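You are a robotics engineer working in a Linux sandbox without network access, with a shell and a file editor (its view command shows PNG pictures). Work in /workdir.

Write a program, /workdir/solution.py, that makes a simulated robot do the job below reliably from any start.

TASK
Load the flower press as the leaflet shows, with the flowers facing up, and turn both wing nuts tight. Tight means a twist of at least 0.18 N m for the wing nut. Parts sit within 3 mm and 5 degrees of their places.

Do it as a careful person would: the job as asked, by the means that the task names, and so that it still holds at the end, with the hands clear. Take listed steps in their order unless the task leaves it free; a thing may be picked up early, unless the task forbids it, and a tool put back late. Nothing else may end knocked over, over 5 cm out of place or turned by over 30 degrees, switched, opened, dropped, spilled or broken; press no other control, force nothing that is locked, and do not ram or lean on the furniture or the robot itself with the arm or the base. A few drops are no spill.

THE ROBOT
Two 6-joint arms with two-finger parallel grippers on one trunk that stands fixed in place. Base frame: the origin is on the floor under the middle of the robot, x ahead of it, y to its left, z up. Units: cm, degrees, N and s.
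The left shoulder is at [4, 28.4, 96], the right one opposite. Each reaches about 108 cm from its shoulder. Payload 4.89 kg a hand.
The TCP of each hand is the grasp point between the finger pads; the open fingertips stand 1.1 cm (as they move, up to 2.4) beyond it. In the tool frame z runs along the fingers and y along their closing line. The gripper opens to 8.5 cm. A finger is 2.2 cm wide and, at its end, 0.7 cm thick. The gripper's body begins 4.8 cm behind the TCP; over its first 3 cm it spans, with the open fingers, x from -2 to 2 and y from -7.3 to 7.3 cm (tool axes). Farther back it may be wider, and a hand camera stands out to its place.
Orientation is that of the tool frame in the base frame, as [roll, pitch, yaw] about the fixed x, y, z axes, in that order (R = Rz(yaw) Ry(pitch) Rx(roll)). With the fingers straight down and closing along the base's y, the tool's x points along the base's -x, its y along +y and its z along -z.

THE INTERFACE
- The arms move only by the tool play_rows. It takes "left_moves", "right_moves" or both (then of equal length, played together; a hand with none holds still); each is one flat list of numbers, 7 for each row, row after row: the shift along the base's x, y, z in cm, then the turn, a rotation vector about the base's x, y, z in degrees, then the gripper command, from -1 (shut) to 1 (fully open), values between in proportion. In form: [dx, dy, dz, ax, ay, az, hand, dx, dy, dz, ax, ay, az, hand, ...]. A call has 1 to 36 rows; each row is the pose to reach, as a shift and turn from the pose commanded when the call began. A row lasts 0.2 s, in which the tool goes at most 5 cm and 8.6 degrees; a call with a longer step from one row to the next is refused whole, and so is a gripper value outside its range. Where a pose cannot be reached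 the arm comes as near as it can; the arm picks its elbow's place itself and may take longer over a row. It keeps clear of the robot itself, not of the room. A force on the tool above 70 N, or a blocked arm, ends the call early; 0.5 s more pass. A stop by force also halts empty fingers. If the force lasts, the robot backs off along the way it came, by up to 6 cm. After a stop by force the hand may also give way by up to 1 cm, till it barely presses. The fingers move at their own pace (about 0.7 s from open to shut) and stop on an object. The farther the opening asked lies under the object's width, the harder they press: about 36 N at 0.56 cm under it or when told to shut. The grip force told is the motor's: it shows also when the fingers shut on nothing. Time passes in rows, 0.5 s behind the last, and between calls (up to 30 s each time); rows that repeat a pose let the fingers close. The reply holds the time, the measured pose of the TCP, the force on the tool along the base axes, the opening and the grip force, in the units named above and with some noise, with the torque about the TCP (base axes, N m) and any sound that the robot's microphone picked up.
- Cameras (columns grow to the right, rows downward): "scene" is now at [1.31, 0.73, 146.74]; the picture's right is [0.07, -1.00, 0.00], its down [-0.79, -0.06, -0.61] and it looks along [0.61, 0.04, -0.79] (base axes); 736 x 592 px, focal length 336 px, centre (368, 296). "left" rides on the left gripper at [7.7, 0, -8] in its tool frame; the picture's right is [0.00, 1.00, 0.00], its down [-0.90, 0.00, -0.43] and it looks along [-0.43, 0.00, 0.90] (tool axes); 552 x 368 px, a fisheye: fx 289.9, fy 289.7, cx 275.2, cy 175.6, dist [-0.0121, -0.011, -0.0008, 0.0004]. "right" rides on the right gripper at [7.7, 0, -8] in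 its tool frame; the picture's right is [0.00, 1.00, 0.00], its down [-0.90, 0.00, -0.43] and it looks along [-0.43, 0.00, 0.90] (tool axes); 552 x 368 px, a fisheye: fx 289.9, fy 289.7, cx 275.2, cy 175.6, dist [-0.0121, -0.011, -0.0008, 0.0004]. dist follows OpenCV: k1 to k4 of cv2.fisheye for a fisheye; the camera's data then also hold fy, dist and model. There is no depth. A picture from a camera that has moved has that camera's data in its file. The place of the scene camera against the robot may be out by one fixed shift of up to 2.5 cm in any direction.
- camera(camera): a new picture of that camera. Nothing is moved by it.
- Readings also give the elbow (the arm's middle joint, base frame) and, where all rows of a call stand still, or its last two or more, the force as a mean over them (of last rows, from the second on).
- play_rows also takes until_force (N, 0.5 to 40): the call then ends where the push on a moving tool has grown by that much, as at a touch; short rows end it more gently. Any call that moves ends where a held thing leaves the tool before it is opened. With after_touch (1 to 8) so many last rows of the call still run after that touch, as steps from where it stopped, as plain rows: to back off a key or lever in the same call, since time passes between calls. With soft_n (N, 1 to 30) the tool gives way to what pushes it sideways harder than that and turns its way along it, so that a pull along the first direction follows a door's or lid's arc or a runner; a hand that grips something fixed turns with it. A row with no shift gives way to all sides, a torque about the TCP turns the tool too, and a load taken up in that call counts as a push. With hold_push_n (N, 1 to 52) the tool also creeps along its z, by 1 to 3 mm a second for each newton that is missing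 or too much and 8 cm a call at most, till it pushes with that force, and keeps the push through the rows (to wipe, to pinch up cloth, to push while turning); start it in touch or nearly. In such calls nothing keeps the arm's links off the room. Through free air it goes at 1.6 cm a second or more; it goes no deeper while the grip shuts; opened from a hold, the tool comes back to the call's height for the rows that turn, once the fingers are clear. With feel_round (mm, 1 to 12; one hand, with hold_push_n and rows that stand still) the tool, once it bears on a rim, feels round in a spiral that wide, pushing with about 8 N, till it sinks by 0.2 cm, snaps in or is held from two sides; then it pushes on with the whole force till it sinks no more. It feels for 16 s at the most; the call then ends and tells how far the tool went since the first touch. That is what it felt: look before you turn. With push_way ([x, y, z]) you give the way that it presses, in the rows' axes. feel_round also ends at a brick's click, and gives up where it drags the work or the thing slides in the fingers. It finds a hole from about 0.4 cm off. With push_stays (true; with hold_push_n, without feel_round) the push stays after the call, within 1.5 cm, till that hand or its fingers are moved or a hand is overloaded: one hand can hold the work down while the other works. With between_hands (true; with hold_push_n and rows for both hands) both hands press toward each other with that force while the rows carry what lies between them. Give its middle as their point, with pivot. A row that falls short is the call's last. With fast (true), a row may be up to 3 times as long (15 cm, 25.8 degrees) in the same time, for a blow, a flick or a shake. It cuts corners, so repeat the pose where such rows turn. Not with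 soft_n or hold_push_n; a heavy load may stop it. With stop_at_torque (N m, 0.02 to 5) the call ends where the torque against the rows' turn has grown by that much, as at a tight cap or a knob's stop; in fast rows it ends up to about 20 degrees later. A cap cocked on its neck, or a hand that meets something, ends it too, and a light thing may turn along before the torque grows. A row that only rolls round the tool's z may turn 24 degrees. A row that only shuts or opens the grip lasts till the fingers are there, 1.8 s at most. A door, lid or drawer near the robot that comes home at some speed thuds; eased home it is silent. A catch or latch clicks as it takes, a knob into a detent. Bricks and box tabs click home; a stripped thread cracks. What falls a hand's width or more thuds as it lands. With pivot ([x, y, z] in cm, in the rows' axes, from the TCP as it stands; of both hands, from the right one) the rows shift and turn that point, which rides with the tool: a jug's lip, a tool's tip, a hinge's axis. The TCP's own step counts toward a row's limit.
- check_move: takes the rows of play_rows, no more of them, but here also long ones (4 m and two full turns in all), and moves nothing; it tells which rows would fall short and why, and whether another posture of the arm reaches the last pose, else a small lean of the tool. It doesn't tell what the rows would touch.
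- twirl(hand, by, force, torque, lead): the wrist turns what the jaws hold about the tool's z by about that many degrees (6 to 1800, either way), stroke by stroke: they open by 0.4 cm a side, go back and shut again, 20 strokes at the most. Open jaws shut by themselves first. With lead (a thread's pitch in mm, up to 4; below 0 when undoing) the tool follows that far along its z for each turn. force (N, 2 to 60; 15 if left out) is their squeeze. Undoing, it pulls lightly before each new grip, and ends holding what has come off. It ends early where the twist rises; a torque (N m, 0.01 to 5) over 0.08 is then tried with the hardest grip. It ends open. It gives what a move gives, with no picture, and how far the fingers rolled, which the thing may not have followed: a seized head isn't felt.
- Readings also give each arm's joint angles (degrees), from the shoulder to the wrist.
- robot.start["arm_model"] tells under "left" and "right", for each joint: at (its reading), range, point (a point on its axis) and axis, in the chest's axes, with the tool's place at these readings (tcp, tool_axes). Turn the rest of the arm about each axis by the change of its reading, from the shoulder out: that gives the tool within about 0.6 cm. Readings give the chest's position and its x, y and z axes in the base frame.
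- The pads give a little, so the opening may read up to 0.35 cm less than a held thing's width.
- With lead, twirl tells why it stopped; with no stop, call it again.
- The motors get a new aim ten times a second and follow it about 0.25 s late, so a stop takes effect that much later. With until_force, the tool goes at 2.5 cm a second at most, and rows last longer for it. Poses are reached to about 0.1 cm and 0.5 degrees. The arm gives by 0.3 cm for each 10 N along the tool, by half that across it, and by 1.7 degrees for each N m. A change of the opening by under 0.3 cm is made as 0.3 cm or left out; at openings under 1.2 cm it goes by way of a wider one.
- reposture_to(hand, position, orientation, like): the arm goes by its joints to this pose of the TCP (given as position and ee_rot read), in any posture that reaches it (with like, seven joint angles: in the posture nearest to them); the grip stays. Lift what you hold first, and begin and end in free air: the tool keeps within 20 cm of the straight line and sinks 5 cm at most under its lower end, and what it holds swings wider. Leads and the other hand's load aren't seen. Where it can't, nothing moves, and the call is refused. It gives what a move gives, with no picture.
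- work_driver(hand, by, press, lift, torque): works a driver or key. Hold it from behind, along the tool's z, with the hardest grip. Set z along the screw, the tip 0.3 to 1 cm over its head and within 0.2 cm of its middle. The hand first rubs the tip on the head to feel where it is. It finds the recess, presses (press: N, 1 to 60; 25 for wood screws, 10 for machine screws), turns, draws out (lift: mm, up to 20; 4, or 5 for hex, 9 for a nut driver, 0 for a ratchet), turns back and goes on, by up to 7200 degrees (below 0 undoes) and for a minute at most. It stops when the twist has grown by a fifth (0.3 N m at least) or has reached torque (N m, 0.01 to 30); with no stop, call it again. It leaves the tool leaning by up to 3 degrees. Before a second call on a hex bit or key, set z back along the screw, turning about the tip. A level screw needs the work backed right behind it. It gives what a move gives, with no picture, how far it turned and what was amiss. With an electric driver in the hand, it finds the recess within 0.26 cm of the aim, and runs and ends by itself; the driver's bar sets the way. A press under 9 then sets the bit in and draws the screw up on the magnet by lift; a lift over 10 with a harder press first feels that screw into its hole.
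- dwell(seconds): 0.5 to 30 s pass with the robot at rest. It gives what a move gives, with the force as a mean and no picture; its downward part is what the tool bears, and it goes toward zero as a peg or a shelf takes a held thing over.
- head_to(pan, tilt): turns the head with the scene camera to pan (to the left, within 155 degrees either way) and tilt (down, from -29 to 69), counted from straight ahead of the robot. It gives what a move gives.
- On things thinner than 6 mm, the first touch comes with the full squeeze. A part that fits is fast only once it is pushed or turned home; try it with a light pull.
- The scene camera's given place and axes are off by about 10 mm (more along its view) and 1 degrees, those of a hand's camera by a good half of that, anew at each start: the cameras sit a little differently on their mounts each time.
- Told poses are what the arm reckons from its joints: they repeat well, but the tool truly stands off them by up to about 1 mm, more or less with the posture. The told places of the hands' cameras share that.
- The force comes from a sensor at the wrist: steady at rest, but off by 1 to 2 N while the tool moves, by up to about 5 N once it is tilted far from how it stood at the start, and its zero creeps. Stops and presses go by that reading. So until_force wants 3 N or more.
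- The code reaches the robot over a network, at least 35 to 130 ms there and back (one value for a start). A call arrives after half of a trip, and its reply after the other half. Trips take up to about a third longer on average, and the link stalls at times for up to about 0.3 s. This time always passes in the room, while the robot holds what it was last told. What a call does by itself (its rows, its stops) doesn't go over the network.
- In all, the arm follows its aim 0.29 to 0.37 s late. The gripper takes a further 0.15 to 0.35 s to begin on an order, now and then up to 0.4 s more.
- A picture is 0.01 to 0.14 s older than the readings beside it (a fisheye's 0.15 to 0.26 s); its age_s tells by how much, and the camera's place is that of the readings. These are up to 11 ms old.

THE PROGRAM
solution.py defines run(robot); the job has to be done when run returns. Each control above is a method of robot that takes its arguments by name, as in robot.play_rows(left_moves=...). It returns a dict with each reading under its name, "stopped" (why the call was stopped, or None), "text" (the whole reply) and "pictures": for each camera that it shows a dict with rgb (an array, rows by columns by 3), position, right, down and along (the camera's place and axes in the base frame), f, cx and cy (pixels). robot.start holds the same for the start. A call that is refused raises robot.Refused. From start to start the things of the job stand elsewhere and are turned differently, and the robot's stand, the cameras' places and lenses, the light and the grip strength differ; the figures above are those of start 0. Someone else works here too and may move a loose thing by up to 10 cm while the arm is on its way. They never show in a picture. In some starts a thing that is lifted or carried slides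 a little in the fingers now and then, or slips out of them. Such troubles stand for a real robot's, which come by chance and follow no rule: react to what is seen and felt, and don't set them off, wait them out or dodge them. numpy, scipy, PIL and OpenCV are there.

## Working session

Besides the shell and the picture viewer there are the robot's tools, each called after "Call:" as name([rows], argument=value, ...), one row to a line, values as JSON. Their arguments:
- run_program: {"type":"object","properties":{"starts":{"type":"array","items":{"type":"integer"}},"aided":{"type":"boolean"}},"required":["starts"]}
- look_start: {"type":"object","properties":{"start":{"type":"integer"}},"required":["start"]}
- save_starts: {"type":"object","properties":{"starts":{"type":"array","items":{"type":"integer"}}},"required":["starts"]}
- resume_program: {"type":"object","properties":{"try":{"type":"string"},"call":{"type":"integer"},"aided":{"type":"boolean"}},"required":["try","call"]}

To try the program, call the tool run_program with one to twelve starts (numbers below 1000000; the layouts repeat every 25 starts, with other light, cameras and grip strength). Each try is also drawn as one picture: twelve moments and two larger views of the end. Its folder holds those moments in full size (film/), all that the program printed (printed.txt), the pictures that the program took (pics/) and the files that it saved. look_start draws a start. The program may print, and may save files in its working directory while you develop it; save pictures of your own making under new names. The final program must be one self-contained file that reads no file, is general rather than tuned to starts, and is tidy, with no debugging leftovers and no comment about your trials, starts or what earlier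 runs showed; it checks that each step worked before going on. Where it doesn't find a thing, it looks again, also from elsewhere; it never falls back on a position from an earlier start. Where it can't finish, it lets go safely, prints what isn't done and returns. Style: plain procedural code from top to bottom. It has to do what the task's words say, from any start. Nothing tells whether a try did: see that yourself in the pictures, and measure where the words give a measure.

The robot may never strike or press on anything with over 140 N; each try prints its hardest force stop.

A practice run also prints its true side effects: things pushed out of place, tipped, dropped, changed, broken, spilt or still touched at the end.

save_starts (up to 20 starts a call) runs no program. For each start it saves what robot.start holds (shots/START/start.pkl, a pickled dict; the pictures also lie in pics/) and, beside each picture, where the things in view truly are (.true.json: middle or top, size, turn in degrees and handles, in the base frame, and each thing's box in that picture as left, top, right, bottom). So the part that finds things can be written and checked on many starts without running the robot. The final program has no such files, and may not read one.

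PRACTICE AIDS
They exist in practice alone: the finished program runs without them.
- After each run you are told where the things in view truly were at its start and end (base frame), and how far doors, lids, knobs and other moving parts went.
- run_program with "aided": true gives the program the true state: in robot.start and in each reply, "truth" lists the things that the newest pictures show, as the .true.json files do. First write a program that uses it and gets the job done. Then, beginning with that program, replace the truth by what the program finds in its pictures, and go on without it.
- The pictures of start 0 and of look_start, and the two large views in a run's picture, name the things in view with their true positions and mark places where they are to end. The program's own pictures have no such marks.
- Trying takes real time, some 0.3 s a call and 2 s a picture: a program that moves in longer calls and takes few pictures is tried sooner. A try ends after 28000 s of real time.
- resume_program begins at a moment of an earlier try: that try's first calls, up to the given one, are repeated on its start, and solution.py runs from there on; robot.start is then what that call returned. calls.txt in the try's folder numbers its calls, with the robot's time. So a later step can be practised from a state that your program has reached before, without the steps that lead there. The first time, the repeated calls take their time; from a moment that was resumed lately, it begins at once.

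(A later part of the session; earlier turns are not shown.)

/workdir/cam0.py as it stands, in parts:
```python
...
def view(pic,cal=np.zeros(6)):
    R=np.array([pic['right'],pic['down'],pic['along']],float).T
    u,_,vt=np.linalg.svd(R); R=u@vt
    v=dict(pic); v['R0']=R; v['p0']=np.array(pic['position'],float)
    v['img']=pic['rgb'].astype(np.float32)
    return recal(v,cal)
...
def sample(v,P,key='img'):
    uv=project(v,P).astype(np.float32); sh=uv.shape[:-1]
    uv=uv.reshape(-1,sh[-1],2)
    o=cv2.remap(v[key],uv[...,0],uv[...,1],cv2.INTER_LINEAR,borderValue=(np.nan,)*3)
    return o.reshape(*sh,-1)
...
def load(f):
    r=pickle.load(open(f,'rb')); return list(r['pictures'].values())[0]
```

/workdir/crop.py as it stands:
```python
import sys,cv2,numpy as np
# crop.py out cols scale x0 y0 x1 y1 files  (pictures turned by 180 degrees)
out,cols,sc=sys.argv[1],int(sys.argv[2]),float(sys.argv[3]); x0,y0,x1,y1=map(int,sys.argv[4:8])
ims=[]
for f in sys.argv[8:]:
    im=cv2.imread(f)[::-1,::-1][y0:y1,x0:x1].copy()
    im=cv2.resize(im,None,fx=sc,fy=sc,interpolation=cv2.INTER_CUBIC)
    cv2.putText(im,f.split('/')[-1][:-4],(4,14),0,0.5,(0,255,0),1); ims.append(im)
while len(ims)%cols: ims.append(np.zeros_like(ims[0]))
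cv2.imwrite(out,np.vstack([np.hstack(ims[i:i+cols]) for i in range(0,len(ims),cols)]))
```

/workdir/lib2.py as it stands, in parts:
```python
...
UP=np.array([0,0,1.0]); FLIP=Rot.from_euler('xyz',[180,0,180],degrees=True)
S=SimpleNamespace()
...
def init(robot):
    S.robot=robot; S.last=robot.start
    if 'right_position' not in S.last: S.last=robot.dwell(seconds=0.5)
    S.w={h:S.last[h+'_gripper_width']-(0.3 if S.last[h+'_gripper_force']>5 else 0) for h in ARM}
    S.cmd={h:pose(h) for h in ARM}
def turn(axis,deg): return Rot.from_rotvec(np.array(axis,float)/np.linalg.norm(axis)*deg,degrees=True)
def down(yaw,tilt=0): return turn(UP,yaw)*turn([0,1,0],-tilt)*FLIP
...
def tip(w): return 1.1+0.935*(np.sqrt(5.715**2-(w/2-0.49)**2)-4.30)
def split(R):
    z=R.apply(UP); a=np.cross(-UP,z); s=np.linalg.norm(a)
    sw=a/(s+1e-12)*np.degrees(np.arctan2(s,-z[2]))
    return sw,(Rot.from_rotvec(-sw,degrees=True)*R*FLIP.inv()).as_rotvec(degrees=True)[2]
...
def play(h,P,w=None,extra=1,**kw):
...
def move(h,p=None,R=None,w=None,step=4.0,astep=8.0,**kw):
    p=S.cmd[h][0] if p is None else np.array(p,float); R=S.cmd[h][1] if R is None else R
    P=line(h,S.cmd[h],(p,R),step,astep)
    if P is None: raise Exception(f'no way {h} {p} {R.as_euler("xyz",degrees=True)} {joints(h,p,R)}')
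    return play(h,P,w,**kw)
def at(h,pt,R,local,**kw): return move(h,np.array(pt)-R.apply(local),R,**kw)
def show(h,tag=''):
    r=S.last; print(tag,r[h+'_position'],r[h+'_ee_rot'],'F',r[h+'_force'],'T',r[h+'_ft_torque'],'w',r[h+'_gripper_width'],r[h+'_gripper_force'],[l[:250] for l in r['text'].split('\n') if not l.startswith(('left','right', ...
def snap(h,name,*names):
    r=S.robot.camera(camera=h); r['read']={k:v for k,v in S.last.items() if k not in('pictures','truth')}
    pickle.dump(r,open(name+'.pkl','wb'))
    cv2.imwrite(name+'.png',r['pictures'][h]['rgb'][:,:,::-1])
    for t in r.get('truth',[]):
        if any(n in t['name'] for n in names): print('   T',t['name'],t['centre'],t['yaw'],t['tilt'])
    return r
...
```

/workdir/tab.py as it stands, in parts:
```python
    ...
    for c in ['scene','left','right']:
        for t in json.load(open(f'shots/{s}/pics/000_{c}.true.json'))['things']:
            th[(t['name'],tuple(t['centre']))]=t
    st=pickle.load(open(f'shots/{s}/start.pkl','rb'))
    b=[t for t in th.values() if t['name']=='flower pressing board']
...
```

Call:
resume_program(try="017_start18", call=155, aided=true)

```text
start 18: the program crashed; ended at 335 s after 41 calls; force stops 0; side effects: none; picture: runs/018_start18/film.png
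truly, at the start (base frame, cm): press base middle [49.0, -38.0, 78.2], turned -90.0 degrees; pink flower blotter middle [39.9, -11.5, 76.2], turned -90.0 degrees; plain blotter middle [48.3, -11.5, 76.2], turned -90.0 degrees; blue flower blotter middle [48.3, -64.5, 76.2], turned -90.0 degrees; plain blotter middle [31.5, -11.5, 76.2], turned -90.0 degrees; yellow flower blotter middle [56.7, -11.5, 76.3], turned -90.0 degrees; plain blotter middle [56.7, -64.5, 76.3], turned -90.0 degrees; press plate middle [39.9, -64.5, 76.6], turned -90.0 degrees; washer middle [32.0, -60.5, 75.9], turned -90.0 degrees; washer middle [32.0, -68.5, 75.9], turned -90.0 degrees; wing nut middle [35.8, -39.1, 75.7], turned -2.0 degrees; wing nut middle [40.5, -33.6, 75.8], turned 28.0 degrees; flower press leaflet middle [73.5, -46.0, 87.4], turned -90.0 degrees; cling film box middle [85.4, -0.5, 93.2], turned -180.0 degrees; stencil wallet middle [85.0, -14.5, 90.7], turned -180.0 degrees; baking paper roll middle [86.5, -5.5, 88.8], turned -180.0 degrees
truly, at the end (base frame, cm): press base middle [49.0, -38.0, 78.2], turned -90.0 degrees; pink flower blotter middle [48.9, -38.0, 77.0], turned -90.0 degrees; plain blotter middle [49.0, -38.0, 77.4], turned -90.0 degrees; blue flower blotter middle [48.9, -38.0, 77.8], turned -90.0 degrees; plain blotter middle [49.0, -37.9, 78.2], turned -90.0 degrees; yellow flower blotter middle [48.9, -38.0, 78.6], turned -90.0 degrees; plain blotter middle [48.9, -38.0, 79.0], turned -90.0 degrees; press plate middle [49.0, -38.1, 79.8], turned -90.0 degrees; washer middle [48.9, -30.0, 80.5], turned -91.0 degrees; washer middle [49.0, -46.0, 80.5], turned -90.0 degrees; wing nut middle [48.9, -30.0, 82.0], turned -57.0 degrees; wing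 nut middle [36.2, -33.3, 75.9], turned -16.0 degrees; flower pressing board middle [44.0, -38.0, 75.1], turned -90.0 degrees; grey silicone mat middle [52.8, -40.3, 74.1], turned 180.0 degrees; flower press leaflet middle [73.5, -46.0, 87.4], turned -90.0 degrees; olive craft mat middle [80.5, -30.8, 74.0], turned -180.0 degrees
0.3, 99.8] F [1.6, 2.2, 3.0] T [0.19, 0.03, 0.04] w 1.39 15.1 []
   T press base [49.0, -38.0, 78.2] -90.0 0
   T wing nut [49.0, -30.0, 82.1] -57.0 0
   T wing nut [36.2, -33.3, 75.9] -16.0 0
pull [49.05, -30.01, 83.84] [-179.8, -0.2, 99.9] F [1.5, -0.5, -1.7] T [0.14, 0.19, -0.01] w 1.39 15.7 []
   T press base [49.0, -38.1, 78.2] -90.0 0
   T wing nut [48.9, -30.1, 82.1] -57.0 0
   T wing nut [36.2, -33.3, 75.9] -16.0 0
back [49.04, -30.01, 83.78] [-179.8, -0.1, 99.9] F [0.1, -0.3, 3.2] T [0.06, 0.14, -0.01] w 1.39 15.6 []
   T wing nut [49.0, -30.0, 82.1] -57.0 0
   T wing nut [36.2, -33.3, 75.9] -16.0 0
regrip [49.02, -30.06, 83.64] [179.9, -0.1, -80.1] F [0.5, -1.0, 0.3] T [0.13, 0.11, 0.0] w 1.39 18.1 []
turned [49.02, -30.04, 83.6] [180.0, -0.2, -170.2] F [-0.4, -0.6, 6.2] T [0.03, 0.18, 0.02] w 1.39 17.9 []
turned [49.03, -30.03, 83.57] [-179.9, -0.1, 99.7] F [1.1, 0.4, 3.6] T [-0.01, 0.2, 0.02] w 1.39 18.0 []
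   T press base [49.0, -38.0, 78.2] -90.0 0
   T wing nut [48.9, -30.0, 82.0] 123.0 0
   T wing nut [36.2, -33.3, 75.9] -16.0 0
   T wing nut [48.9, -30.0, 82.0] 123.0 0
   T wing nut [36.2, -33.3, 75.9] -16.0 0
regrip [49.01, -30.0, 83.47] [-179.8, -0.1, -80.3] F [1.5, 0.5, 0.8] T [-0.06, 0.22, 0.0] w 1.39 17.2 []
turned [49.04, -30.02, 83.44] [179.7, -0.1, -170.3] F [0.8, -0.7, 3.1] T [0.03, 0.17, 0.01] w 1.39 17.9 []
turned [49.04, -30.07, 83.41] [-180.0, -0.5, 99.8] F [0.3, -0.1, 3.6] T [0.03, 0.11, 0.02] w 1.39 17.8 []
   T press base [49.0, -38.0, 78.2] -90.0 0
   T wing nut [48.9, -30.0, 82.0] -57.0 0
   T wing nut [36.2, -33.3, 75.9] -16.0 0
   T wing nut [48.9, -30.0, 82.0] -57.0 0
   T wing nut [36.2, -33.3, 75.9] -16.0 0
regrip [49.04, -30.06, 83.32] [-180.0, -0.4, -80.2] F [1.2, 0.0, 1.3] T [-0.01, 0.16, -0.01] w 1.39 18.0 []
Traceback (most recent call last):
  File "solution.py", line 113, in run
    play(h,[(p,turn(UP,a)*R1) for a in np.arange(15,91,15)]); snap(h,f'a{k}7','nut')
    ~~~~^^^^^^^^^^^^^^^^^^^^^^^^^^^^^^^^^^^^^^^^^^^^^^^^^^^^
  File "solution.py", line 67, in play
    if short: raise Exception(short[0])
              ^^^^^^^^^^^^^^^^^^^^^^^^^
Exception: right hand out of reach, approached as far as the arm can: row 6 (row 6: joint 6 at its end (1 is at the shoulder); short by 0.2 cm and 16.0 degrees)
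```

```bash
cd /workdir; head -22 runs/018_start18/printed.txt | cut -c1-250; python crop.py m.png 6 1.5 176 30 376 230 runs/018_start18/a0*.png
```

```text
grip [36.08, -23.5, 77.72] [179.9, -0.2, 169.2] F [1.6, -1.0, 1.1] T [0.15, 0.25, 0.0] w 1.48 14.6 []
   T wing nut [36.1, -23.6, 75.9] -11.0 0
   T wing nut [36.2, -33.3, 75.9] -16.0 0
   T wing nut [48.9, -29.9, 82.6] 100.0 0
   T wing nut [36.2, -33.3, 75.9] -16.0 0
over [49.01, -30.02, 84.39] [179.9, -0.2, -79.9] F [1.2, -0.1, 0.7] T [0.03, 0.16, 0.0] w 1.48 15.0 []
STOP stopped in row 7 (right hand): the force on the tool changed by as much as was asked; the 
touch [49.06, -30.01, 83.87] [179.9, -0.2, -79.9] F [1.0, 0.0, 0.5] T [0.04, 0.13, 0.0] w 1.48 14.9 []
   T wing nut [48.9, -30.0, 82.1] 104.0 0
   T wing nut [36.2, -33.3, 75.9] -16.0 0
turned [49.02, -29.94, 83.79] [179.9, -0.3, -170.3] F [2.0, 2.8, 2.7] T [0.06, 0.16, -0.02] w 1.39 15.4 []
turned [49.04, -29.94, 83.75] [-180.0, -0.3, 99.8] F [1.6, 2.2, 3.0] T [0.19, 0.03, 0.04] w 1.39 15.1 []
   T press base [49.0, -38.0, 78.2] -90.0 0
   T wing nut [49.0, -30.0, 82.1] -57.0 0
   T wing nut [36.2, -33.3, 75.9] -16.0 0
pull [49.05, -30.01, 83.84] [-179.8, -0.2, 99.9] F [1.5, -0.5, -1.7] T [0.14, 0.19, -0.01] w 1.39 15.7 []
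   T press base [49.0, -38.1, 78.2] -90.0 0
   T wing nut [48.9, -30.1, 82.1] -57.0 0
   T wing nut [36.2, -33.3, 75.9] -16.0 0
back [49.04, -30.01, 83.78] [-179.8, -0.1, 99.9] F [0.1, -0.3, 3.2] T [0.06, 0.14, -0.01] w 1.39 15.6 []
   T wing nut [49.0, -30.0, 82.1] -57.0 0
   T wing nut [36.2, -33.3, 75.9] -16.0 0
```

View /workdir/m.png

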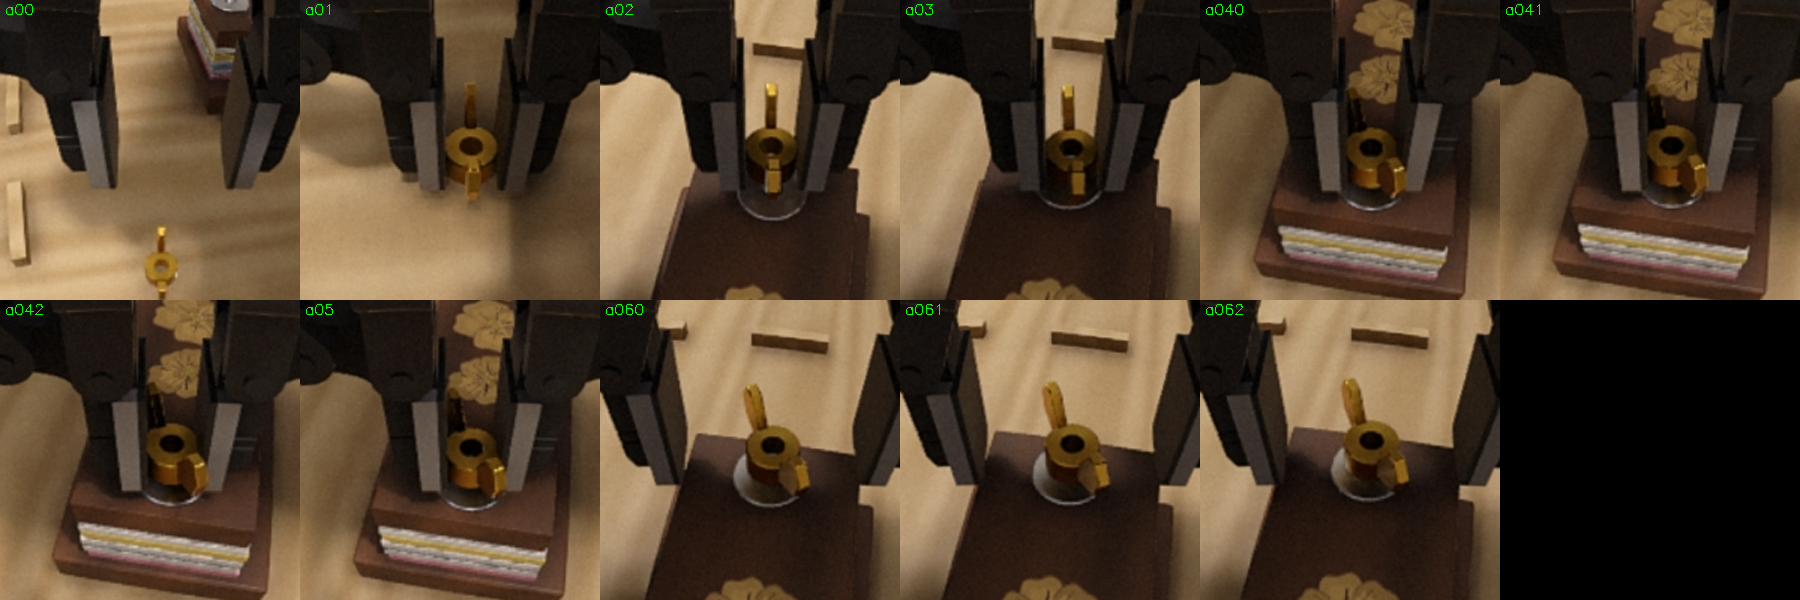

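```bash
cd /workdir; cat > exp.py <<'E'
def tr(h,*names):
    o=''
    for t in S.last.get('truth',[]):
        if any(n in t['name'] for n in names): o+=f" {t['name'][:7]} {t['centre']} {t['yaw']}"
    print('    ',o)
def run(robot):
    init(robot); h='right'
    for k,(n,yaw,b) in enumerate([([36.1,-23.5],-11,[49,-30])]):
        R=down(yaw-22.5); L=[0,0,tip(1.4)]
        at(h,[*n,84],R,L,w=3.0); snap(h,f'a{k}0')
        at(h,[*n,77.5],R,L); at(h,[*n,75.3],R,L,step=0.3,until_force=3)
        move(h,w=1.1,extra=3); show(h,'grip'); snap(h,f'a{k}1','nut')
        at(h,[*n,85],R,L); R=down(100)
        at(h,[*b,85],R,L); at(h,[*b,82],R,L); snap(h,f'a{k}2','nut'); show(h,'over')
        at(h,[*b,80.7],R,L,step=0.1,until_force=3); show(h,'touch'); snap(h,f'a{k}3','nut')
        for s in range(16):
            p,R1=S.cmd[h]
            r=play(h,[(p-UP*a/3600,turn(UP,-a)*R1) for a in np.arange(15,181,15)],stop_at_torque=0.1,extra=2); show(h,'turned'); tr(h,'nut','base')
            if r['stopped']: break
            move(h,w=4.8,extra=3); p,R1=S.cmd[h]
            play(h,[(p,turn(UP,a)*R1) for a in np.arange(20,181,20)])
            move(h,w=1.1,extra=3)
        snap(h,f'a{k}4','nut','base')
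E
cat lib2.py exp.py > solution.py
```

```text
(no output)
```

Call:
resume_program(try="017_start18", call=155, aided=true)

```text
start 18: the program ran to its end; ended at 422 s after 74 calls; force stops 0; side effects: fp nut0 is still touched; picture: runs/019_start18/film.png
truly, at the start (base frame, cm): press base middle [49.0, -38.0, 78.2], turned -90.0 degrees; pink flower blotter middle [39.9, -11.5, 76.2], turned -90.0 degrees; plain blotter middle [48.3, -11.5, 76.2], turned -90.0 degrees; blue flower blotter middle [48.3, -64.5, 76.2], turned -90.0 degrees; plain blotter middle [31.5, -11.5, 76.2], turned -90.0 degrees; yellow flower blotter middle [56.7, -11.5, 76.3], turned -90.0 degrees; plain blotter middle [56.7, -64.5, 76.3], turned -90.0 degrees; press plate middle [39.9, -64.5, 76.6], turned -90.0 degrees; washer middle [32.0, -60.5, 75.9], turned -90.0 degrees; washer middle [32.0, -68.5, 75.9], turned -90.0 degrees; wing nut middle [35.8, -39.1, 75.7], turned -2.0 degrees; wing nut middle [40.5, -33.6, 75.8], turned 28.0 degrees; flower press leaflet middle [73.5, -46.0, 87.4], turned -90.0 degrees; cling film box middle [85.4, -0.5, 93.2], turned -180.0 degrees; stencil wallet middle [85.0, -14.5, 90.7], turned -180.0 degrees; baking paper roll middle [86.5, -5.5, 88.8], turned -180.0 degrees
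truly, at the end (base frame, cm): press base middle [48.9, -38.0, 78.2], turned -90.0 degrees; pink flower blotter middle [48.8, -38.0, 77.0], turned -90.0 degrees; plain blotter middle [48.9, -38.0, 77.4], turned -90.0 degrees; blue flower blotter middle [48.9, -38.0, 77.8], turned -90.0 degrees; plain blotter middle [48.9, -37.9, 78.2], turned -90.0 degrees; yellow flower blotter middle [48.8, -38.0, 78.6], turned -90.0 degrees; plain blotter middle [48.9, -38.0, 79.0], turned -90.0 degrees; press plate middle [48.9, -38.1, 79.8], turned -90.0 degrees; washer middle [48.9, -30.1, 80.5], turned -92.0 degrees; washer middle [48.9, -46.0, 80.5], turned -90.0 degrees; wing nut middle [48.9, -30.0, 81.6], turned -26.0 degrees; wing nut middle [36.2, -33.3, 75.9], turned -16.0 degrees; flower pressing board middle [44.0, -38.0, 75.1], turned -90.0 degrees; grey silicone mat middle [52.8, -40.3, 74.1], turned 180.0 degrees; flower press leaflet middle [73.5, -46.0, 87.4], turned -90.0 degrees; olive craft mat middle [80.5, -30.8, 74.0], turned -180.0 degrees
[0.16, 0.11, 0.02] w 1.39 17.8 []
      press b [48.9, -38.0, 78.2] -90.0 wing nu [48.9, -30.0, 82.1] -57.0 wing nu [36.2, -33.3, 75.9] -16.0
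turned [48.96, -30.01, 83.83] [180.0, -0.4, 100.0] F [2.0, 0.3, 0.5] T [-0.02, 0.3, 0.0] w 1.39 17.9 []
      press b [48.9, -38.0, 78.2] -90.0 wing nu [48.9, -30.0, 82.0] 124.0 wing nu [36.2, -33.3, 75.9] -16.0
turned [49.0, -29.98, 83.79] [-179.9, -0.2, 99.9] F [0.7, 0.2, 0.3] T [-0.02, 0.1, 0.01] w 1.39 17.5 []
      press b [49.0, -38.0, 78.2] -90.0 wing nu [48.9, -30.0, 82.0] -56.0 wing nu [36.2, -33.3, 75.9] -16.0
turned [49.08, -30.02, 83.76] [179.8, -0.4, 100.1] F [1.7, 0.7, 0.2] T [-0.05, 0.18, -0.01] w 1.39 18.1 []
      press b [49.0, -38.1, 78.2] -90.0 wing nu [49.0, -30.1, 81.9] 124.0 wing nu [36.2, -33.3, 75.9] -16.0
turned [49.02, -30.09, 83.68] [180.0, -0.3, 99.7] F [0.7, 0.1, 0.2] T [-0.02, 0.15, 0.0] w 1.39 17.5 []
      press b [48.9, -38.0, 78.2] -90.0 wing nu [48.9, -30.0, 81.9] -57.0 wing nu [36.2, -33.3, 75.9] -16.0
turned [48.98, -29.97, 83.65] [180.0, -0.1, 99.8] F [-0.7, 2.1, 0.5] T [0.03, 0.14, 0.0] w 1.39 17.7 []
      press b [48.9, -38.1, 78.2] -90.0 wing nu [48.9, -30.1, 81.8] 123.0 wing nu [36.2, -33.3, 75.9] -16.0
turned [48.98, -30.01, 83.57] [-180.0, -0.3, 99.7] F [0.3, -0.4, -0.4] T [0.01, 0.08, -0.01] w 1.39 17.3 []
      press b [48.9, -37.9, 78.2] -90.0 wing nu [48.9, -30.0, 81.8] -57.0 wing nu [36.2, -33.3, 75.9] -16.0
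turned [49.01, -29.98, 83.54] [180.0, -0.5, 100.0] F [1.6, 0.0, 0.3] T [0.06, 0.11, -0.02] w 1.39 18.2 []
      press b [48.9, -38.1, 78.2] -90.0 wing nu [48.9, -30.1, 81.7] 123.0 wing nu [36.2, -33.3, 75.9] -16.0
turned [48.98, -30.04, 83.49] [179.7, -0.1, 100.1] F [0.6, -0.5, 0.3] T [0.07, 0.15, -0.03] w 1.39 18.1 []
      press b [48.9, -38.0, 78.2] -90.0 wing nu [48.9, -30.0, 81.7] -57.0 wing nu [36.2, -33.3, 75.9] -16.0
turned [49.03, -29.98, 83.45] [179.8, -0.1, 99.9] F [1.0, 0.5, 0.2] T [-0.05, 0.09, 0.0] w 1.39 17.0 []
      press b [48.9, -38.0, 78.2] -90.0 wing nu [48.9, -30.0, 81.6] 124.0 wing nu [36.2, -33.3, 75.9] -16.0
STOP stopped in row 11 (right hand): the torque grew by the amount asked; the commanded pose is
turned [48.97, -30.02, 83.39] [179.8, -0.3, 132.7] F [0.3, 0.7, 0.9] T [-0.08, 0.02, -0.1] w 1.39 17.8 []
      press b [48.9, -38.0, 78.2] -90.0 wing nu [48.9, -30.0, 81.6] -26.0 wing nu [36.2, -33.3, 75.9] -16.0
   T press base [48.9, -38.0, 78.2] -90.0 0
   T wing nut [48.9, -30.0, 81.6] -26.0 0
   T wing nut [36.2, -33.3, 75.9] -16.0 0
```

```bash
cd /workdir; tail -2 runs/019_start18/calls.txt; head -12 runs/019_start18/printed.txt | cut -c1-200; cat > exp.py <<'E'
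def tr(h,*names):
    o=''
    for t in S.last.get('truth',[]):
        if any(n in t['name'] for n in names) and t['centre'][2]>77: o+=f" {t['name'][:7]} {t['centre']} {t['yaw']}"
    r=S.last; print(r[h+'_position'],r[h+'_ee_rot'][2],'F',r[h+'_force'],'T',r[h+'_ft_torque'][2],r[h+'_gripper_width'],r[h+'_gripper_force'],o)
def run(robot):
    init(robot); h='right'
    move(h,w=0,extra=3); tr(h,'nut','base')
    for i in range(8):
        move(h,R=turn(UP,-4)*S.cmd[h][1],extra=4); tr(h,'nut','base')
    print('push')
    move(h,hold_push_n=20,extra=8); tr(h,'nut','base')
    for i in range(10):
        move(h,R=turn(UP,-4)*S.cmd[h][1],extra=4,hold_push_n=20); tr(h,'nut','base')
        if abs(S.last[h+'_ft_torque'][2])>0.7: break
    snap(h,'t')
E
cat lib2.py exp.py > solution.py
```

```text
228 421.5 s play_rows
229 421.6 s camera
grip [36.12, -23.56, 77.72] [180.0, -0.1, 146.5] F [1.0, 0.5, 0.8] T [-0.07, 0.17, 0.01] w 1.39 18.4 []
   T wing nut [36.1, -23.6, 75.9] -11.0 0
   T wing nut [36.2, -33.3, 75.9] -16.0 0
   T wing nut [48.9, -30.0, 82.6] 122.0 1
   T wing nut [36.2, -33.3, 75.9] -16.0 0
over [49.04, -30.03, 84.38] [179.9, -0.3, -80.2] F [0.8, -0.2, 0.2] T [0.03, 0.12, 0.02] w 1.39 17.7 []
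STOP stopped in row 7 (right hand): the force on the tool changed by as much as was asked; the 
touch [49.05, -30.01, 83.9] [179.9, -0.2, -80.2] F [0.5, 0.2, 0.4] T [0.07, 0.09, 0.0] w 1.39 17.8 []
   T wing nut [48.9, -30.0, 82.1] 122.0 0
   T wing nut [36.2, -33.3, 75.9] -16.0 0
turned [49.02, -29.97, 83.86] [-180.0, -0.1, 100.0] F [0.9, -0.9, 1.1] T [0.16, 0.11, 0.02] w 1.39 17.8 []
      press b [48.9, -38.0, 78.2] -90.0 wing nu [48.9, -30.0, 82.1] -57.0 wing nu [36.2, -33.3, 75.9] -16.0
```

Call:
resume_program(try="019_start18", call=229, aided=true)

```text
start 18: the program ran to its end; ended at 458 s after 21 calls; force stops 0; side effects: fp washer0 is still touched; fp nut0 is still touched; picture: runs/020_start18/film.png
truly, at the start (base frame, cm): press base middle [49.0, -38.0, 78.2], turned -90.0 degrees; pink flower blotter middle [39.9, -11.5, 76.2], turned -90.0 degrees; plain blotter middle [48.3, -11.5, 76.2], turned -90.0 degrees; blue flower blotter middle [48.3, -64.5, 76.2], turned -90.0 degrees; plain blotter middle [31.5, -11.5, 76.2], turned -90.0 degrees; yellow flower blotter middle [56.7, -11.5, 76.3], turned -90.0 degrees; plain blotter middle [56.7, -64.5, 76.3], turned -90.0 degrees; press plate middle [39.9, -64.5, 76.6], turned -90.0 degrees; washer middle [32.0, -60.5, 75.9], turned -90.0 degrees; washer middle [32.0, -68.5, 75.9], turned -90.0 degrees; wing nut middle [35.8, -39.1, 75.7], turned -2.0 degrees; wing nut middle [40.5, -33.6, 75.8], turned 28.0 degrees; flower press leaflet middle [73.5, -46.0, 87.4], turned -90.0 degrees; cling film box middle [85.4, -0.5, 93.2], turned -180.0 degrees; stencil wallet middle [85.0, -14.5, 90.7], turned -180.0 degrees; baking paper roll middle [86.5, -5.5, 88.8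], turned -180.0 degrees
truly, at the end (base frame, cm): press base middle [47.9, -38.0, 78.2], turned -98.0 degrees; pink flower blotter middle [47.8, -37.9, 77.0], turned -98.0 degrees; plain blotter middle [47.9, -37.9, 77.4], turned -98.0 degrees; blue flower blotter middle [47.9, -38.0, 77.8], turned -98.0 degrees; plain blotter middle [47.9, -37.9, 78.2], turned -98.0 degrees; yellow flower blotter middle [47.8, -37.9, 78.6], turned -98.0 degrees; plain blotter middle [47.9, -37.9, 79.0], turned -98.0 degrees; press plate middle [47.9, -38.0, 79.8], turned -98.0 degrees; washer middle [49.0, -30.1, 80.5], turned -101.0 degrees; washer middle [46.7, -45.8, 80.5], turned -98.0 degrees; wing nut middle [49.0, -30.0, 81.5], turned -94.0 degrees; wing nut middle [36.2, -33.3, 75.9], turned -16.0 degrees; flower pressing board middle [44.0, -38.0, 75.1], turned -90.0 degrees; grey silicone mat middle [52.9, -40.3, 74.1], turned 180.0 degrees; flower press leaflet middle [73.5, -46.0, 87.4], turned -90.0 degrees; olive craft mat middle [80.5, -30.8, 74.0], turned -180.0 degrees
[1.0, -0.9, 1.0] T 0.1 1.39 17.4  press b [48.9, -38.0, 78.2] -90.0 wing nu [48.9, -30.0, 81.6] -27.0
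[48.97, -30.0, 83.43] 125.0 F [1.6, -0.3, 0.9] T 0.1 1.39 17.8  press b [48.9, -38.0, 78.2] -90.0 wing nu [48.9, -30.0, 81.6] -30.0
[48.98, -30.0, 83.43] 121.2 F [0.9, 0.0, 1.0] T 0.12 1.39 17.6  press b [48.9, -38.0, 78.2] -90.0 wing nu [48.9, -30.0, 81.6] -34.0
[48.98, -30.01, 83.43] 117.3 F [1.5, -0.5, 0.4] T 0.14 1.39 18.2  press b [48.9, -38.0, 78.2] -90.0 wing nu [48.9, -30.0, 81.6] -37.0
[48.98, -30.01, 83.43] 113.2 F [0.0, 0.2, 1.0] T 0.18 1.39 18.2  press b [48.9, -38.0, 78.2] -90.0 wing nu [48.9, -30.0, 81.6] -41.0
[48.99, -30.01, 83.43] 109.4 F [1.3, -0.2, 1.1] T 0.18 1.45 18.4  press b [48.9, -38.0, 78.2] -90.0 wing nu [48.9, -30.0, 81.6] -44.0
[49.0, -30.01, 83.43] 105.2 F [1.6, -0.3, 0.5] T 0.17 1.45 18.8  press b [48.4, -38.0, 78.2] -94.0 wing nu [48.9, -30.0, 81.6] -48.0
[49.0, -30.0, 83.43] 101.5 F [0.6, 0.8, 1.0] T 0.18 1.45 18.7  press b [47.9, -37.9, 78.2] -98.0 wing nu [48.9, -30.0, 81.6] -52.0
push
[49.02, -29.99, 83.07] 101.3 F [-1.1, -1.7, 18.6] T 0.07 1.39 18.0  press b [47.9, -37.9, 78.2] -98.0 wing nu [49.0, -30.0, 81.5] -53.0
[49.03, -29.99, 83.07] 97.2 F [0.1, 1.4, 18.8] T 0.09 1.39 17.8  press b [47.9, -37.9, 78.2] -98.0 wing nu [49.0, -30.0, 81.5] -58.0
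[49.04, -29.99, 83.07] 93.1 F [0.5, 0.8, 18.7] T 0.1 1.39 17.7  press b [47.9, -37.9, 78.2] -98.0 wing nu [49.0, -30.0, 81.5] -62.0
[49.05, -29.98, 83.06] 89.0 F [0.3, 0.3, 18.9] T 0.11 1.39 17.9  press b [47.9, -37.9, 78.2] -98.0 wing nu [49.0, -30.0, 81.5] -66.0
[49.05, -29.99, 83.06] 85.3 F [-0.2, 0.3, 21.6] T 0.14 1.39 17.7  press b [47.9, -37.9, 78.2] -98.0 wing nu [49.0, -30.0, 81.5] -70.0
[49.06, -29.99, 83.06] 81.3 F [0.5, 1.0, 19.1] T 0.12 1.39 17.7  press b [47.9, -37.9, 78.2] -98.0 wing nu [49.0, -30.0, 81.5] -74.0
[49.05, -29.99, 83.06] 77.1 F [0.9, 0.8, 21.9] T 0.12 1.39 17.8  press b [47.9, -37.9, 78.2] -98.0 wing nu [49.0, -30.0, 81.5] -78.0
[49.07, -29.99, 83.06] 73.2 F [0.4, 0.9, 19.4] T 0.12 1.39 17.6  press b [47.9, -37.9, 78.2] -98.0 wing nu [49.0, -30.0, 81.5] -82.0
[49.08, -30.0, 83.06] 69.0 F [0.2, 1.1, 19.5] T 0.13 1.39 17.7  press b [47.9, -37.9, 78.2] -98.0 wing nu [49.0, -30.0, 81.5] -86.0
[49.08, -30.0, 83.06] 65.1 F [0.7, 0.6, 19.3] T 0.12 1.39 17.6  press b [47.9, -37.9, 78.2] -98.0 wing nu [49.0, -30.0, 81.5] -90.0
[49.07, -30.01, 83.05] 61.1 F [0.4, 0.8, 21.4] T 0.11 1.39 17.2  press b [47.9, -37.9, 78.2] -98.0 wing nu [49.0, -30.0, 81.5] -94.0
```

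```bash
cd /workdir; cat runs/020_start18/printed.txt | cut -c1-200
```

```text
[48.96, -30.0, 83.43] 132.8 F [0.2, 0.3, 0.6] T -0.07 1.39 17.2  press b [48.9, -38.0, 78.2] -90.0 wing nu [48.9, -30.0, 81.6] -26.0
[48.97, -30.0, 83.43] 129.1 F [1.0, -0.9, 1.0] T 0.1 1.39 17.4  press b [48.9, -38.0, 78.2] -90.0 wing nu [48.9, -30.0, 81.6] -27.0
[48.97, -30.0, 83.43] 125.0 F [1.6, -0.3, 0.9] T 0.1 1.39 17.8  press b [48.9, -38.0, 78.2] -90.0 wing nu [48.9, -30.0, 81.6] -30.0
[48.98, -30.0, 83.43] 121.2 F [0.9, 0.0, 1.0] T 0.12 1.39 17.6  press b [48.9, -38.0, 78.2] -90.0 wing nu [48.9, -30.0, 81.6] -34.0
[48.98, -30.01, 83.43] 117.3 F [1.5, -0.5, 0.4] T 0.14 1.39 18.2  press b [48.9, -38.0, 78.2] -90.0 wing nu [48.9, -30.0, 81.6] -37.0
[48.98, -30.01, 83.43] 113.2 F [0.0, 0.2, 1.0] T 0.18 1.39 18.2  press b [48.9, -38.0, 78.2] -90.0 wing nu [48.9, -30.0, 81.6] -41.0
[48.99, -30.01, 83.43] 109.4 F [1.3, -0.2, 1.1] T 0.18 1.45 18.4  press b [48.9, -38.0, 78.2] -90.0 wing nu [48.9, -30.0, 81.6] -44.0
[49.0, -30.01, 83.43] 105.2 F [1.6, -0.3, 0.5] T 0.17 1.45 18.8  press b [48.4, -38.0, 78.2] -94.0 wing nu [48.9, -30.0, 81.6] -48.0
[49.0, -30.0, 83.43] 101.5 F [0.6, 0.8, 1.0] T 0.18 1.45 18.7  press b [47.9, -37.9, 78.2] -98.0 wing nu [48.9, -30.0, 81.6] -52.0
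push
[49.02, -29.99, 83.07] 101.3 F [-1.1, -1.7, 18.6] T 0.07 1.39 18.0  press b [47.9, -37.9, 78.2] -98.0 wing nu [49.0, -30.0, 81.5] -53.0
[49.03, -29.99, 83.07] 97.2 F [0.1, 1.4, 18.8] T 0.09 1.39 17.8  press b [47.9, -37.9, 78.2] -98.0 wing nu [49.0, -30.0, 81.5] -58.0
[49.04, -29.99, 83.07] 93.1 F [0.5, 0.8, 18.7] T 0.1 1.39 17.7  press b [47.9, -37.9, 78.2] -98.0 wing nu [49.0, -30.0, 81.5] -62.0
[49.05, -29.98, 83.06] 89.0 F [0.3, 0.3, 18.9] T 0.11 1.39 17.9  press b [47.9, -37.9, 78.2] -98.0 wing nu [49.0, -30.0, 81.5] -66.0
[49.05, -29.99, 83.06] 85.3 F [-0.2, 0.3, 21.6] T 0.14 1.39 17.7  press b [47.9, -37.9, 78.2] -98.0 wing nu [49.0, -30.0, 81.5] -70.0
[49.06, -29.99, 83.06] 81.3 F [0.5, 1.0, 19.1] T 0.12 1.39 17.7  press b [47.9, -37.9, 78.2] -98.0 wing nu [49.0, -30.0, 81.5] -74.0
[49.05, -29.99, 83.06] 77.1 F [0.9, 0.8, 21.9] T 0.12 1.39 17.8  press b [47.9, -37.9, 78.2] -98.0 wing nu [49.0, -30.0, 81.5] -78.0
[49.07, -29.99, 83.06] 73.2 F [0.4, 0.9, 19.4] T 0.12 1.39 17.6  press b [47.9, -37.9, 78.2] -98.0 wing nu [49.0, -30.0, 81.5] -82.0
[49.08, -30.0, 83.06] 69.0 F [0.2, 1.1, 19.5] T 0.13 1.39 17.7  press b [47.9, -37.9, 78.2] -98.0 wing nu [49.0, -30.0, 81.5] -86.0
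[49.08, -30.0, 83.06] 65.1 F [0.7, 0.6, 19.3] T 0.12 1.39 17.6  press b [47.9, -37.9, 78.2] -98.0 wing nu [49.0, -30.0, 81.5] -90.0
[49.07, -30.01, 83.05] 61.1 F [0.4, 0.8, 21.4] T 0.11 1.39 17.2  press b [47.9, -37.9, 78.2] -98.0 wing nu [49.0, -30.0, 81.5] -94.0
```

```bash
cd /workdir; cat > exp.py <<'E'
def tr(h,*names):
    o=''
    for t in S.last.get('truth',[]):
        if any(n in t['name'] for n in names) and t['centre'][2]>77: o+=f" {t['name'][:7]} {t['centre']} {t['yaw']}"
    r=S.last; print(r[h+'_position'],r[h+'_ee_rot'][2],'F',r[h+'_force'],'T',r[h+'_ft_torque'][2],r[h+'_gripper_width'],r[h+'_gripper_force'],o, [l[:250] for l in r['text'].split('\n') if not l.startswith(('left','right','chest','head','clock','stopped in','stops so'))] or '')
def run(robot):
    init(robot); h='right'
    move('left',w=0,extra=6); print(S.last['left_gripper_force'],S.last['left_gripper_width'])
    move(h,w=4.8,extra=3)
    at(h,[48.95,-30,81.85],down(154),[0,0,tip(0.5)]); 
    move(h,w=0,extra=6); tr(h,'nut','base'); snap(h,'t0')
    move(h,hold_push_n=20,extra=8); tr(h,'nut','base'); snap(h,'t1')
    for i in range(24):
        move(h,R=turn(UP,-6)*S.cmd[h][1],extra=4,hold_push_n=20); tr(h,'nut','base')
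        if abs(S.last[h+'_ft_torque'][2])>0.7: break
    snap(h,'t2')
    move(h,S.cmd[h][0]+[0,0,0.1],extra=4); tr(h,'nut','base')
    for i in range(4):
        move(h,R=turn(UP,-3)*S.cmd[h][1],extra=4); tr(h,'nut','base')
E
cat lib2.py exp.py > solution.py
```

```text
(no output)
```

Call:
resume_program(try="019_start18", call=229, aided=true)

```text
start 18: the program ran to its end; ended at 491 s after 38 calls; force stops 0; side effects: fp nut0 is still touched; picture: runs/021_start18/film.png
truly, at the start (base frame, cm): press base middle [49.0, -38.0, 78.2], turned -90.0 degrees; pink flower blotter middle [39.9, -11.5, 76.2], turned -90.0 degrees; plain blotter middle [48.3, -11.5, 76.2], turned -90.0 degrees; blue flower blotter middle [48.3, -64.5, 76.2], turned -90.0 degrees; plain blotter middle [31.5, -11.5, 76.2], turned -90.0 degrees; yellow flower blotter middle [56.7, -11.5, 76.3], turned -90.0 degrees; plain blotter middle [56.7, -64.5, 76.3], turned -90.0 degrees; press plate middle [39.9, -64.5, 76.6], turned -90.0 degrees; washer middle [32.0, -60.5, 75.9], turned -90.0 degrees; washer middle [32.0, -68.5, 75.9], turned -90.0 degrees; wing nut middle [35.8, -39.1, 75.7], turned -2.0 degrees; wing nut middle [40.5, -33.6, 75.8], turned 28.0 degrees; flower press leaflet middle [73.5, -46.0, 87.4], turned -90.0 degrees; cling film box middle [85.4, -0.5, 93.2], turned -180.0 degrees; stencil wallet middle [85.0, -14.5, 90.7], turned -180.0 degrees; baking paper roll middle [86.5, -5.5, 88.8], turned -180.0 degrees
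truly, at the end (base frame, cm): press base middle [42.0, -33.7, 78.1], turned -152.0 degrees; pink flower blotter middle [42.0, -33.6, 77.0], turned -152.0 degrees; plain blotter middle [42.1, -33.7, 77.4], turned -152.0 degrees; blue flower blotter middle [42.0, -33.6, 77.8], turned -152.0 degrees; plain blotter middle [42.1, -33.6, 78.2], turned -152.0 degrees; yellow flower blotter middle [42.0, -33.6, 78.6], turned -152.0 degrees; plain blotter middle [42.1, -33.6, 79.0], turned -152.0 degrees; press plate middle [42.0, -33.7, 79.8], turned -152.0 degrees; washer middle [49.0, -29.9, 80.5], turned -154.0 degrees; washer middle [35.0, -37.4, 80.5], turned -151.0 degrees; wing nut middle [49.1, -29.9, 81.5], turned -157.0 degrees; wing nut middle [35.5, -31.9, 75.9], turned 16.0 degrees; flower pressing board middle [44.0, -38.0, 75.1], turned -90.0 degrees; grey silicone mat middle [52.9, -40.3, 74.1], turned 180.0 degrees; flower press leaflet middle [73.5, -46.0, 87.4], turned -90.0 degrees; olive craft mat middle [80.5, -30.8, 74.0], turned -180.0 degrees
, -30.0, 81.5] -86.0 
[49.14, -29.97, 83.94] -96.5 F [0.5, 0.3, 20.3] T 0.53 0.56 26.7  press b [48.8, -38.0, 78.2] -92.0 wing nu [49.1, -30.0, 81.5] -91.0 
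[49.14, -29.98, 83.95] -102.8 F [0.9, -1.0, 20.5] T 0.63 0.71 28.8  press b [48.7, -38.0, 78.2] -93.0 wing nu [49.1, -30.0, 81.5] -92.0 
[49.11, -29.89, 83.97] -108.4 F [1.1, 3.8, 20.2] T 0.62 0.8 28.8  press b [48.1, -37.9, 78.2] -97.0 wing nu [49.0, -29.9, 81.5] -96.0 
[49.12, -29.94, 83.98] -114.6 F [-0.2, 0.2, 18.0] T 0.56 1.04 28.7  press b [48.1, -37.9, 78.2] -97.0 wing nu [49.0, -29.9, 81.5] -97.0 
[49.09, -29.91, 83.97] -120.4 F [2.2, 3.4, 20.7] T 0.69 1.09 28.7  press b [47.4, -37.7, 78.2] -102.0 wing nu [49.0, -29.9, 81.5] -102.0 
[49.1, -29.84, 83.97] -126.5 F [-1.1, 4.1, 20.1] T 0.63 1.16 28.7  press b [46.8, -37.5, 78.2] -106.0 wing nu [49.0, -29.8, 81.5] -106.0 
[49.08, -29.87, 83.97] -132.4 F [-0.6, 3.6, 18.1] T 0.64 1.21 28.7  press b [46.2, -37.3, 78.2] -111.0 wing nu [49.0, -29.8, 81.5] -111.0 
[49.08, -29.88, 83.95] -138.4 F [-2.8, 1.0, 20.2] T 0.68 1.24 29.3  press b [46.1, -37.3, 78.2] -111.0 wing nu [49.0, -29.8, 81.5] -115.0 
[49.02, -29.9, 83.94] -144.3 F [0.3, 1.4, 20.0] T 0.65 1.28 28.9  press b [45.5, -37.1, 78.2] -116.0 wing nu [49.0, -29.9, 81.5] -121.0 
[49.13, -29.87, 83.94] -150.4 F [1.3, 1.5, 19.8] T 0.64 1.24 29.0  press b [44.8, -36.6, 78.1] -122.0 wing nu [49.1, -29.8, 81.5] -128.0 
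[49.09, -29.89, 83.94] -156.4 F [-0.7, 1.9, 20.5] T 0.57 1.24 28.6  press b [44.1, -36.1, 78.1] -128.0 wing nu [49.0, -29.8, 81.5] -134.0 
[49.06, -29.92, 83.92] -162.6 F [-3.6, 0.8, 20.7] T 0.65 1.24 28.8  press b [43.5, -35.6, 78.1] -134.0 wing nu [49.0, -29.9, 81.5] -140.0 
[49.12, -29.88, 83.95] -168.3 F [1.0, 1.2, 19.6] T 0.6 1.24 29.3  press b [43.0, -35.0, 78.1] -140.0 wing nu [49.1, -29.8, 81.5] -146.0 
[49.12, -29.9, 83.95] -168.4 F [1.5, 1.1, 17.1] T 0.56 1.24 28.8  press b [43.0, -35.0, 78.1] -140.0 wing nu [49.1, -29.9, 81.5] -146.0 
[49.07, -29.92, 83.95] -171.7 F [1.1, 1.8, 17.9] T 0.62 1.24 28.4  press b [42.6, -34.6, 78.1] -144.0 wing nu [49.0, -29.9, 81.5] -149.0 
[49.08, -29.89, 83.95] -174.6 F [2.0, 2.8, 17.1] T 0.65 1.28 28.9  press b [42.5, -34.4, 78.1] -146.0 wing nu [49.1, -29.9, 81.5] -151.0 
[49.03, -29.91, 83.95] -177.5 F [-0.2, 1.8, 18.1] T 0.59 1.24 29.0  press b [42.1, -33.9, 78.1] -150.0 wing nu [49.0, -29.9, 81.5] -155.0 
[49.07, -29.89, 83.95] 179.5 F [-0.2, 1.6, 18.3] T 0.68 1.28 28.7  press b [42.0, -33.7, 78.1] -152.0 wing nu [49.1, -29.9, 81.5] -157.0
```

```bash
cd /workdir; cat runs/021_start18/printed.txt | cut -c1-200;  python crop.py m.png 6 2 176 30 376 230 runs/021_start18/t?.png
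```

```text
15.3 0.0
[48.96, -29.99, 84.22] -25.7 F [1.5, -0.7, 0.4] T -0.07 0.32 24.7  press b [48.9, -38.0, 78.2] -90.0 wing nu [48.9, -30.0, 81.6] -26.0 
[48.99, -29.98, 84.07] -25.7 F [-4.1, -0.6, 21.2] T -0.06 0.32 24.7  press b [48.9, -38.0, 78.2] -90.0 wing nu [48.9, -30.0, 81.6] -26.0 
[49.01, -29.98, 84.06] -31.3 F [-2.0, 2.3, 18.7] T 0.15 0.32 24.5  press b [48.9, -38.0, 78.2] -90.0 wing nu [49.0, -30.0, 81.6] -31.0 
[49.03, -29.98, 84.05] -37.5 F [-0.3, 0.7, 18.2] T 0.19 0.32 24.0  press b [48.9, -38.0, 78.2] -90.0 wing nu [49.0, -30.0, 81.6] -37.0 
[49.04, -29.97, 84.04] -43.2 F [-1.0, 0.1, 20.4] T 0.25 0.36 24.3  press b [48.9, -38.0, 78.2] -90.0 wing nu [49.0, -30.0, 81.6] -42.0 
[49.05, -29.97, 83.99] -49.1 F [-1.8, -0.1, 20.5] T 0.31 0.36 24.6  press b [49.0, -38.0, 78.2] -90.0 wing nu [49.0, -30.0, 81.6] -48.0 
[49.06, -29.97, 83.97] -55.1 F [-0.8, -0.4, 19.2] T 0.37 0.36 25.0  press b [49.0, -38.0, 78.2] -91.0 wing nu [49.0, -30.0, 81.6] -54.0 
[49.08, -29.96, 83.95] -60.8 F [-0.2, 0.6, 20.1] T 0.42 0.36 25.0  press b [49.0, -38.0, 78.2] -91.0 wing nu [49.0, -30.0, 81.6] -60.0 
[49.1, -29.97, 83.94] -66.8 F [-0.3, -0.8, 18.1] T 0.47 0.41 24.6  press b [49.0, -38.0, 78.2] -91.0 wing nu [49.1, -30.0, 81.6] -65.0 
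[49.11, -29.99, 83.94] -73.0 F [-1.1, -0.3, 20.8] T 0.44 0.41 24.8  press b [49.0, -38.0, 78.2] -91.0 wing nu [49.1, -30.0, 81.5] -71.0 
[49.12, -29.98, 83.94] -78.7 F [2.0, -1.4, 20.2] T 0.45 0.41 24.6  press b [48.9, -38.0, 78.2] -91.0 wing nu [49.1, -30.0, 81.5] -76.0 
[49.12, -29.96, 83.94] -84.7 F [1.5, -1.0, 19.9] T 0.47 0.44 25.7  press b [48.9, -38.0, 78.2] -92.0 wing nu [49.1, -30.0, 81.5] -81.0 
[49.12, -29.96, 83.94] -90.8 F [1.1, -1.3, 19.9] T 0.5 0.48 26.2  press b [48.8, -38.0, 78.2] -92.0 wing nu [49.1, -30.0, 81.5] -86.0 
[49.14, -29.97, 83.94] -96.5 F [0.5, 0.3, 20.3] T 0.53 0.56 26.7  press b [48.8, -38.0, 78.2] -92.0 wing nu [49.1, -30.0, 81.5] -91.0 
[49.14, -29.98, 83.95] -102.8 F [0.9, -1.0, 20.5] T 0.63 0.71 28.8  press b [48.7, -38.0, 78.2] -93.0 wing nu [49.1, -30.0, 81.5] -92.0 
[49.11, -29.89, 83.97] -108.4 F [1.1, 3.8, 20.2] T 0.62 0.8 28.8  press b [48.1, -37.9, 78.2] -97.0 wing nu [49.0, -29.9, 81.5] -96.0 
[49.12, -29.94, 83.98] -114.6 F [-0.2, 0.2, 18.0] T 0.56 1.04 28.7  press b [48.1, -37.9, 78.2] -97.0 wing nu [49.0, -29.9, 81.5] -97.0 
[49.09, -29.91, 83.97] -120.4 F [2.2, 3.4, 20.7] T 0.69 1.09 28.7  press b [47.4, -37.7, 78.2] -102.0 wing nu [49.0, -29.9, 81.5] -102.0 
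[49.1, -29.84, 83.97] -126.5 F [-1.1, 4.1, 20.1] T 0.63 1.16 28.7  press b [46.8, -37.5, 78.2] -106.0 wing nu [49.0, -29.8, 81.5] -106.0 
[49.08, -29.87, 83.97] -132.4 F [-0.6, 3.6, 18.1] T 0.64 1.21 28.7  press b [46.2, -37.3, 78.2] -111.0 wing nu [49.0, -29.8, 81.5] -111.0 
[49.08, -29.88, 83.95] -138.4 F [-2.8, 1.0, 20.2] T 0.68 1.24 29.3  press b [46.1, -37.3, 78.2] -111.0 wing nu [49.0, -29.8, 81.5] -115.0 
[49.02, -29.9, 83.94] -144.3 F [0.3, 1.4, 20.0] T 0.65 1.28 28.9  press b [45.5, -37.1, 78.2] -116.0 wing nu [49.0, -29.9, 81.5] -121.0 
[49.13, -29.87, 83.94] -150.4 F [1.3, 1.5, 19.8] T 0.64 1.24 29.0  press b [44.8, -36.6, 78.1] -122.0 wing nu [49.1, -29.8, 81.5] -128.0 
[49.09, -29.89, 83.94] -156.4 F [-0.7, 1.9, 20.5] T 0.57 1.24 28.6  press b [44.1, -36.1, 78.1] -128.0 wing nu [49.0, -29.8, 81.5] -134.0 
[49.06, -29.92, 83.92] -162.6 F [-3.6, 0.8, 20.7] T 0.65 1.24 28.8  press b [43.5, -35.6, 78.1] -134.0 wing nu [49.0, -29.9, 81.5] -140.0 
[49.12, -29.88, 83.95] -168.3 F [1.0, 1.2, 19.6] T 0.6 1.24 29.3  press b [43.0, -35.0, 78.1] -140.0 wing nu [49.1, -29.8, 81.5] -146.0 
[49.12, -29.9, 83.95] -168.4 F [1.5, 1.1, 17.1] T 0.56 1.24 28.8  press b [43.0, -35.0, 78.1] -140.0 wing nu [49.1, -29.9, 81.5] -146.0 
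[49.07, -29.92, 83.95] -171.7 F [1.1, 1.8, 17.9] T 0.62 1.24 28.4  press b [42.6, -34.6, 78.1] -144.0 wing nu [49.0, -29.9, 81.5] -149.0 
[49.08, -29.89, 83.95] -174.6 F [2.0, 2.8, 17.1] T 0.65 1.28 28.9  press b [42.5, -34.4, 78.1] -146.0 wing nu [49.1, -29.9, 81.5] -151.0 
[49.03, -29.91, 83.95] -177.5 F [-0.2, 1.8, 18.1] T 0.59 1.24 29.0  press b [42.1, -33.9, 78.1] -150.0 wing nu [49.0, -29.9, 81.5] -155.0 
[49.07, -29.89, 83.95] 179.5 F [-0.2, 1.6, 18.3] T 0.68 1.28 28.7  press b [42.0, -33.7, 78.1] -152.0 wing nu [49.1, -29.9, 81.5] -157.0 
```

```bash
cd /workdir; cat > leaf.py <<'E'
from cam0 import *
ims=[]
for s in range(25):
    st=pickle.load(open(f'shots/{s}/start.pkl','rb')); th={}
    for c in ['scene','left','right']:
        for t in json.load(open(f'shots/{s}/pics/000_{c}.true.json'))['things']: th[t['name']]=t
    t=th['pink flower blotter']; a=np.radians(t['yaw']); ex=np.array([np.cos(a),np.sin(a),0]); ey=np.array([-np.sin(a),np.cos(a),0])
    yw=th['press plate']['yaw']; a=np.radians(yw); ex=np.array([np.cos(a),np.sin(a),0]); ey=np.array([-np.sin(a),np.cos(a),0])
    B=np.array(t['centre'])+26.5*ex+4.1*ey; B[2]=74.2
    v=view(st['pictures']['scene'])
    up=np.array([0,0,0.876])+0.482*ey
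    P=B+8*ex+19.85*ey+np.arange(-22,22,0.125)[None,:,None]*ex+np.arange(31,-1,-0.125)[:,None,None]*up
    o=np.nan_to_num(sample(v,P)).clip(0,255).astype(np.uint8)[:,:,::-1].copy(); cv2.putText(o,str(s),(2,14),0,0.5,(0,255,0),1); ims.append(o)
cv2.imwrite('m.png',np.vstack([np.hstack(ims[i:i+5]) for i in range(0,25,5)]))
E
python leaf.py
```

```text
(no output)
```

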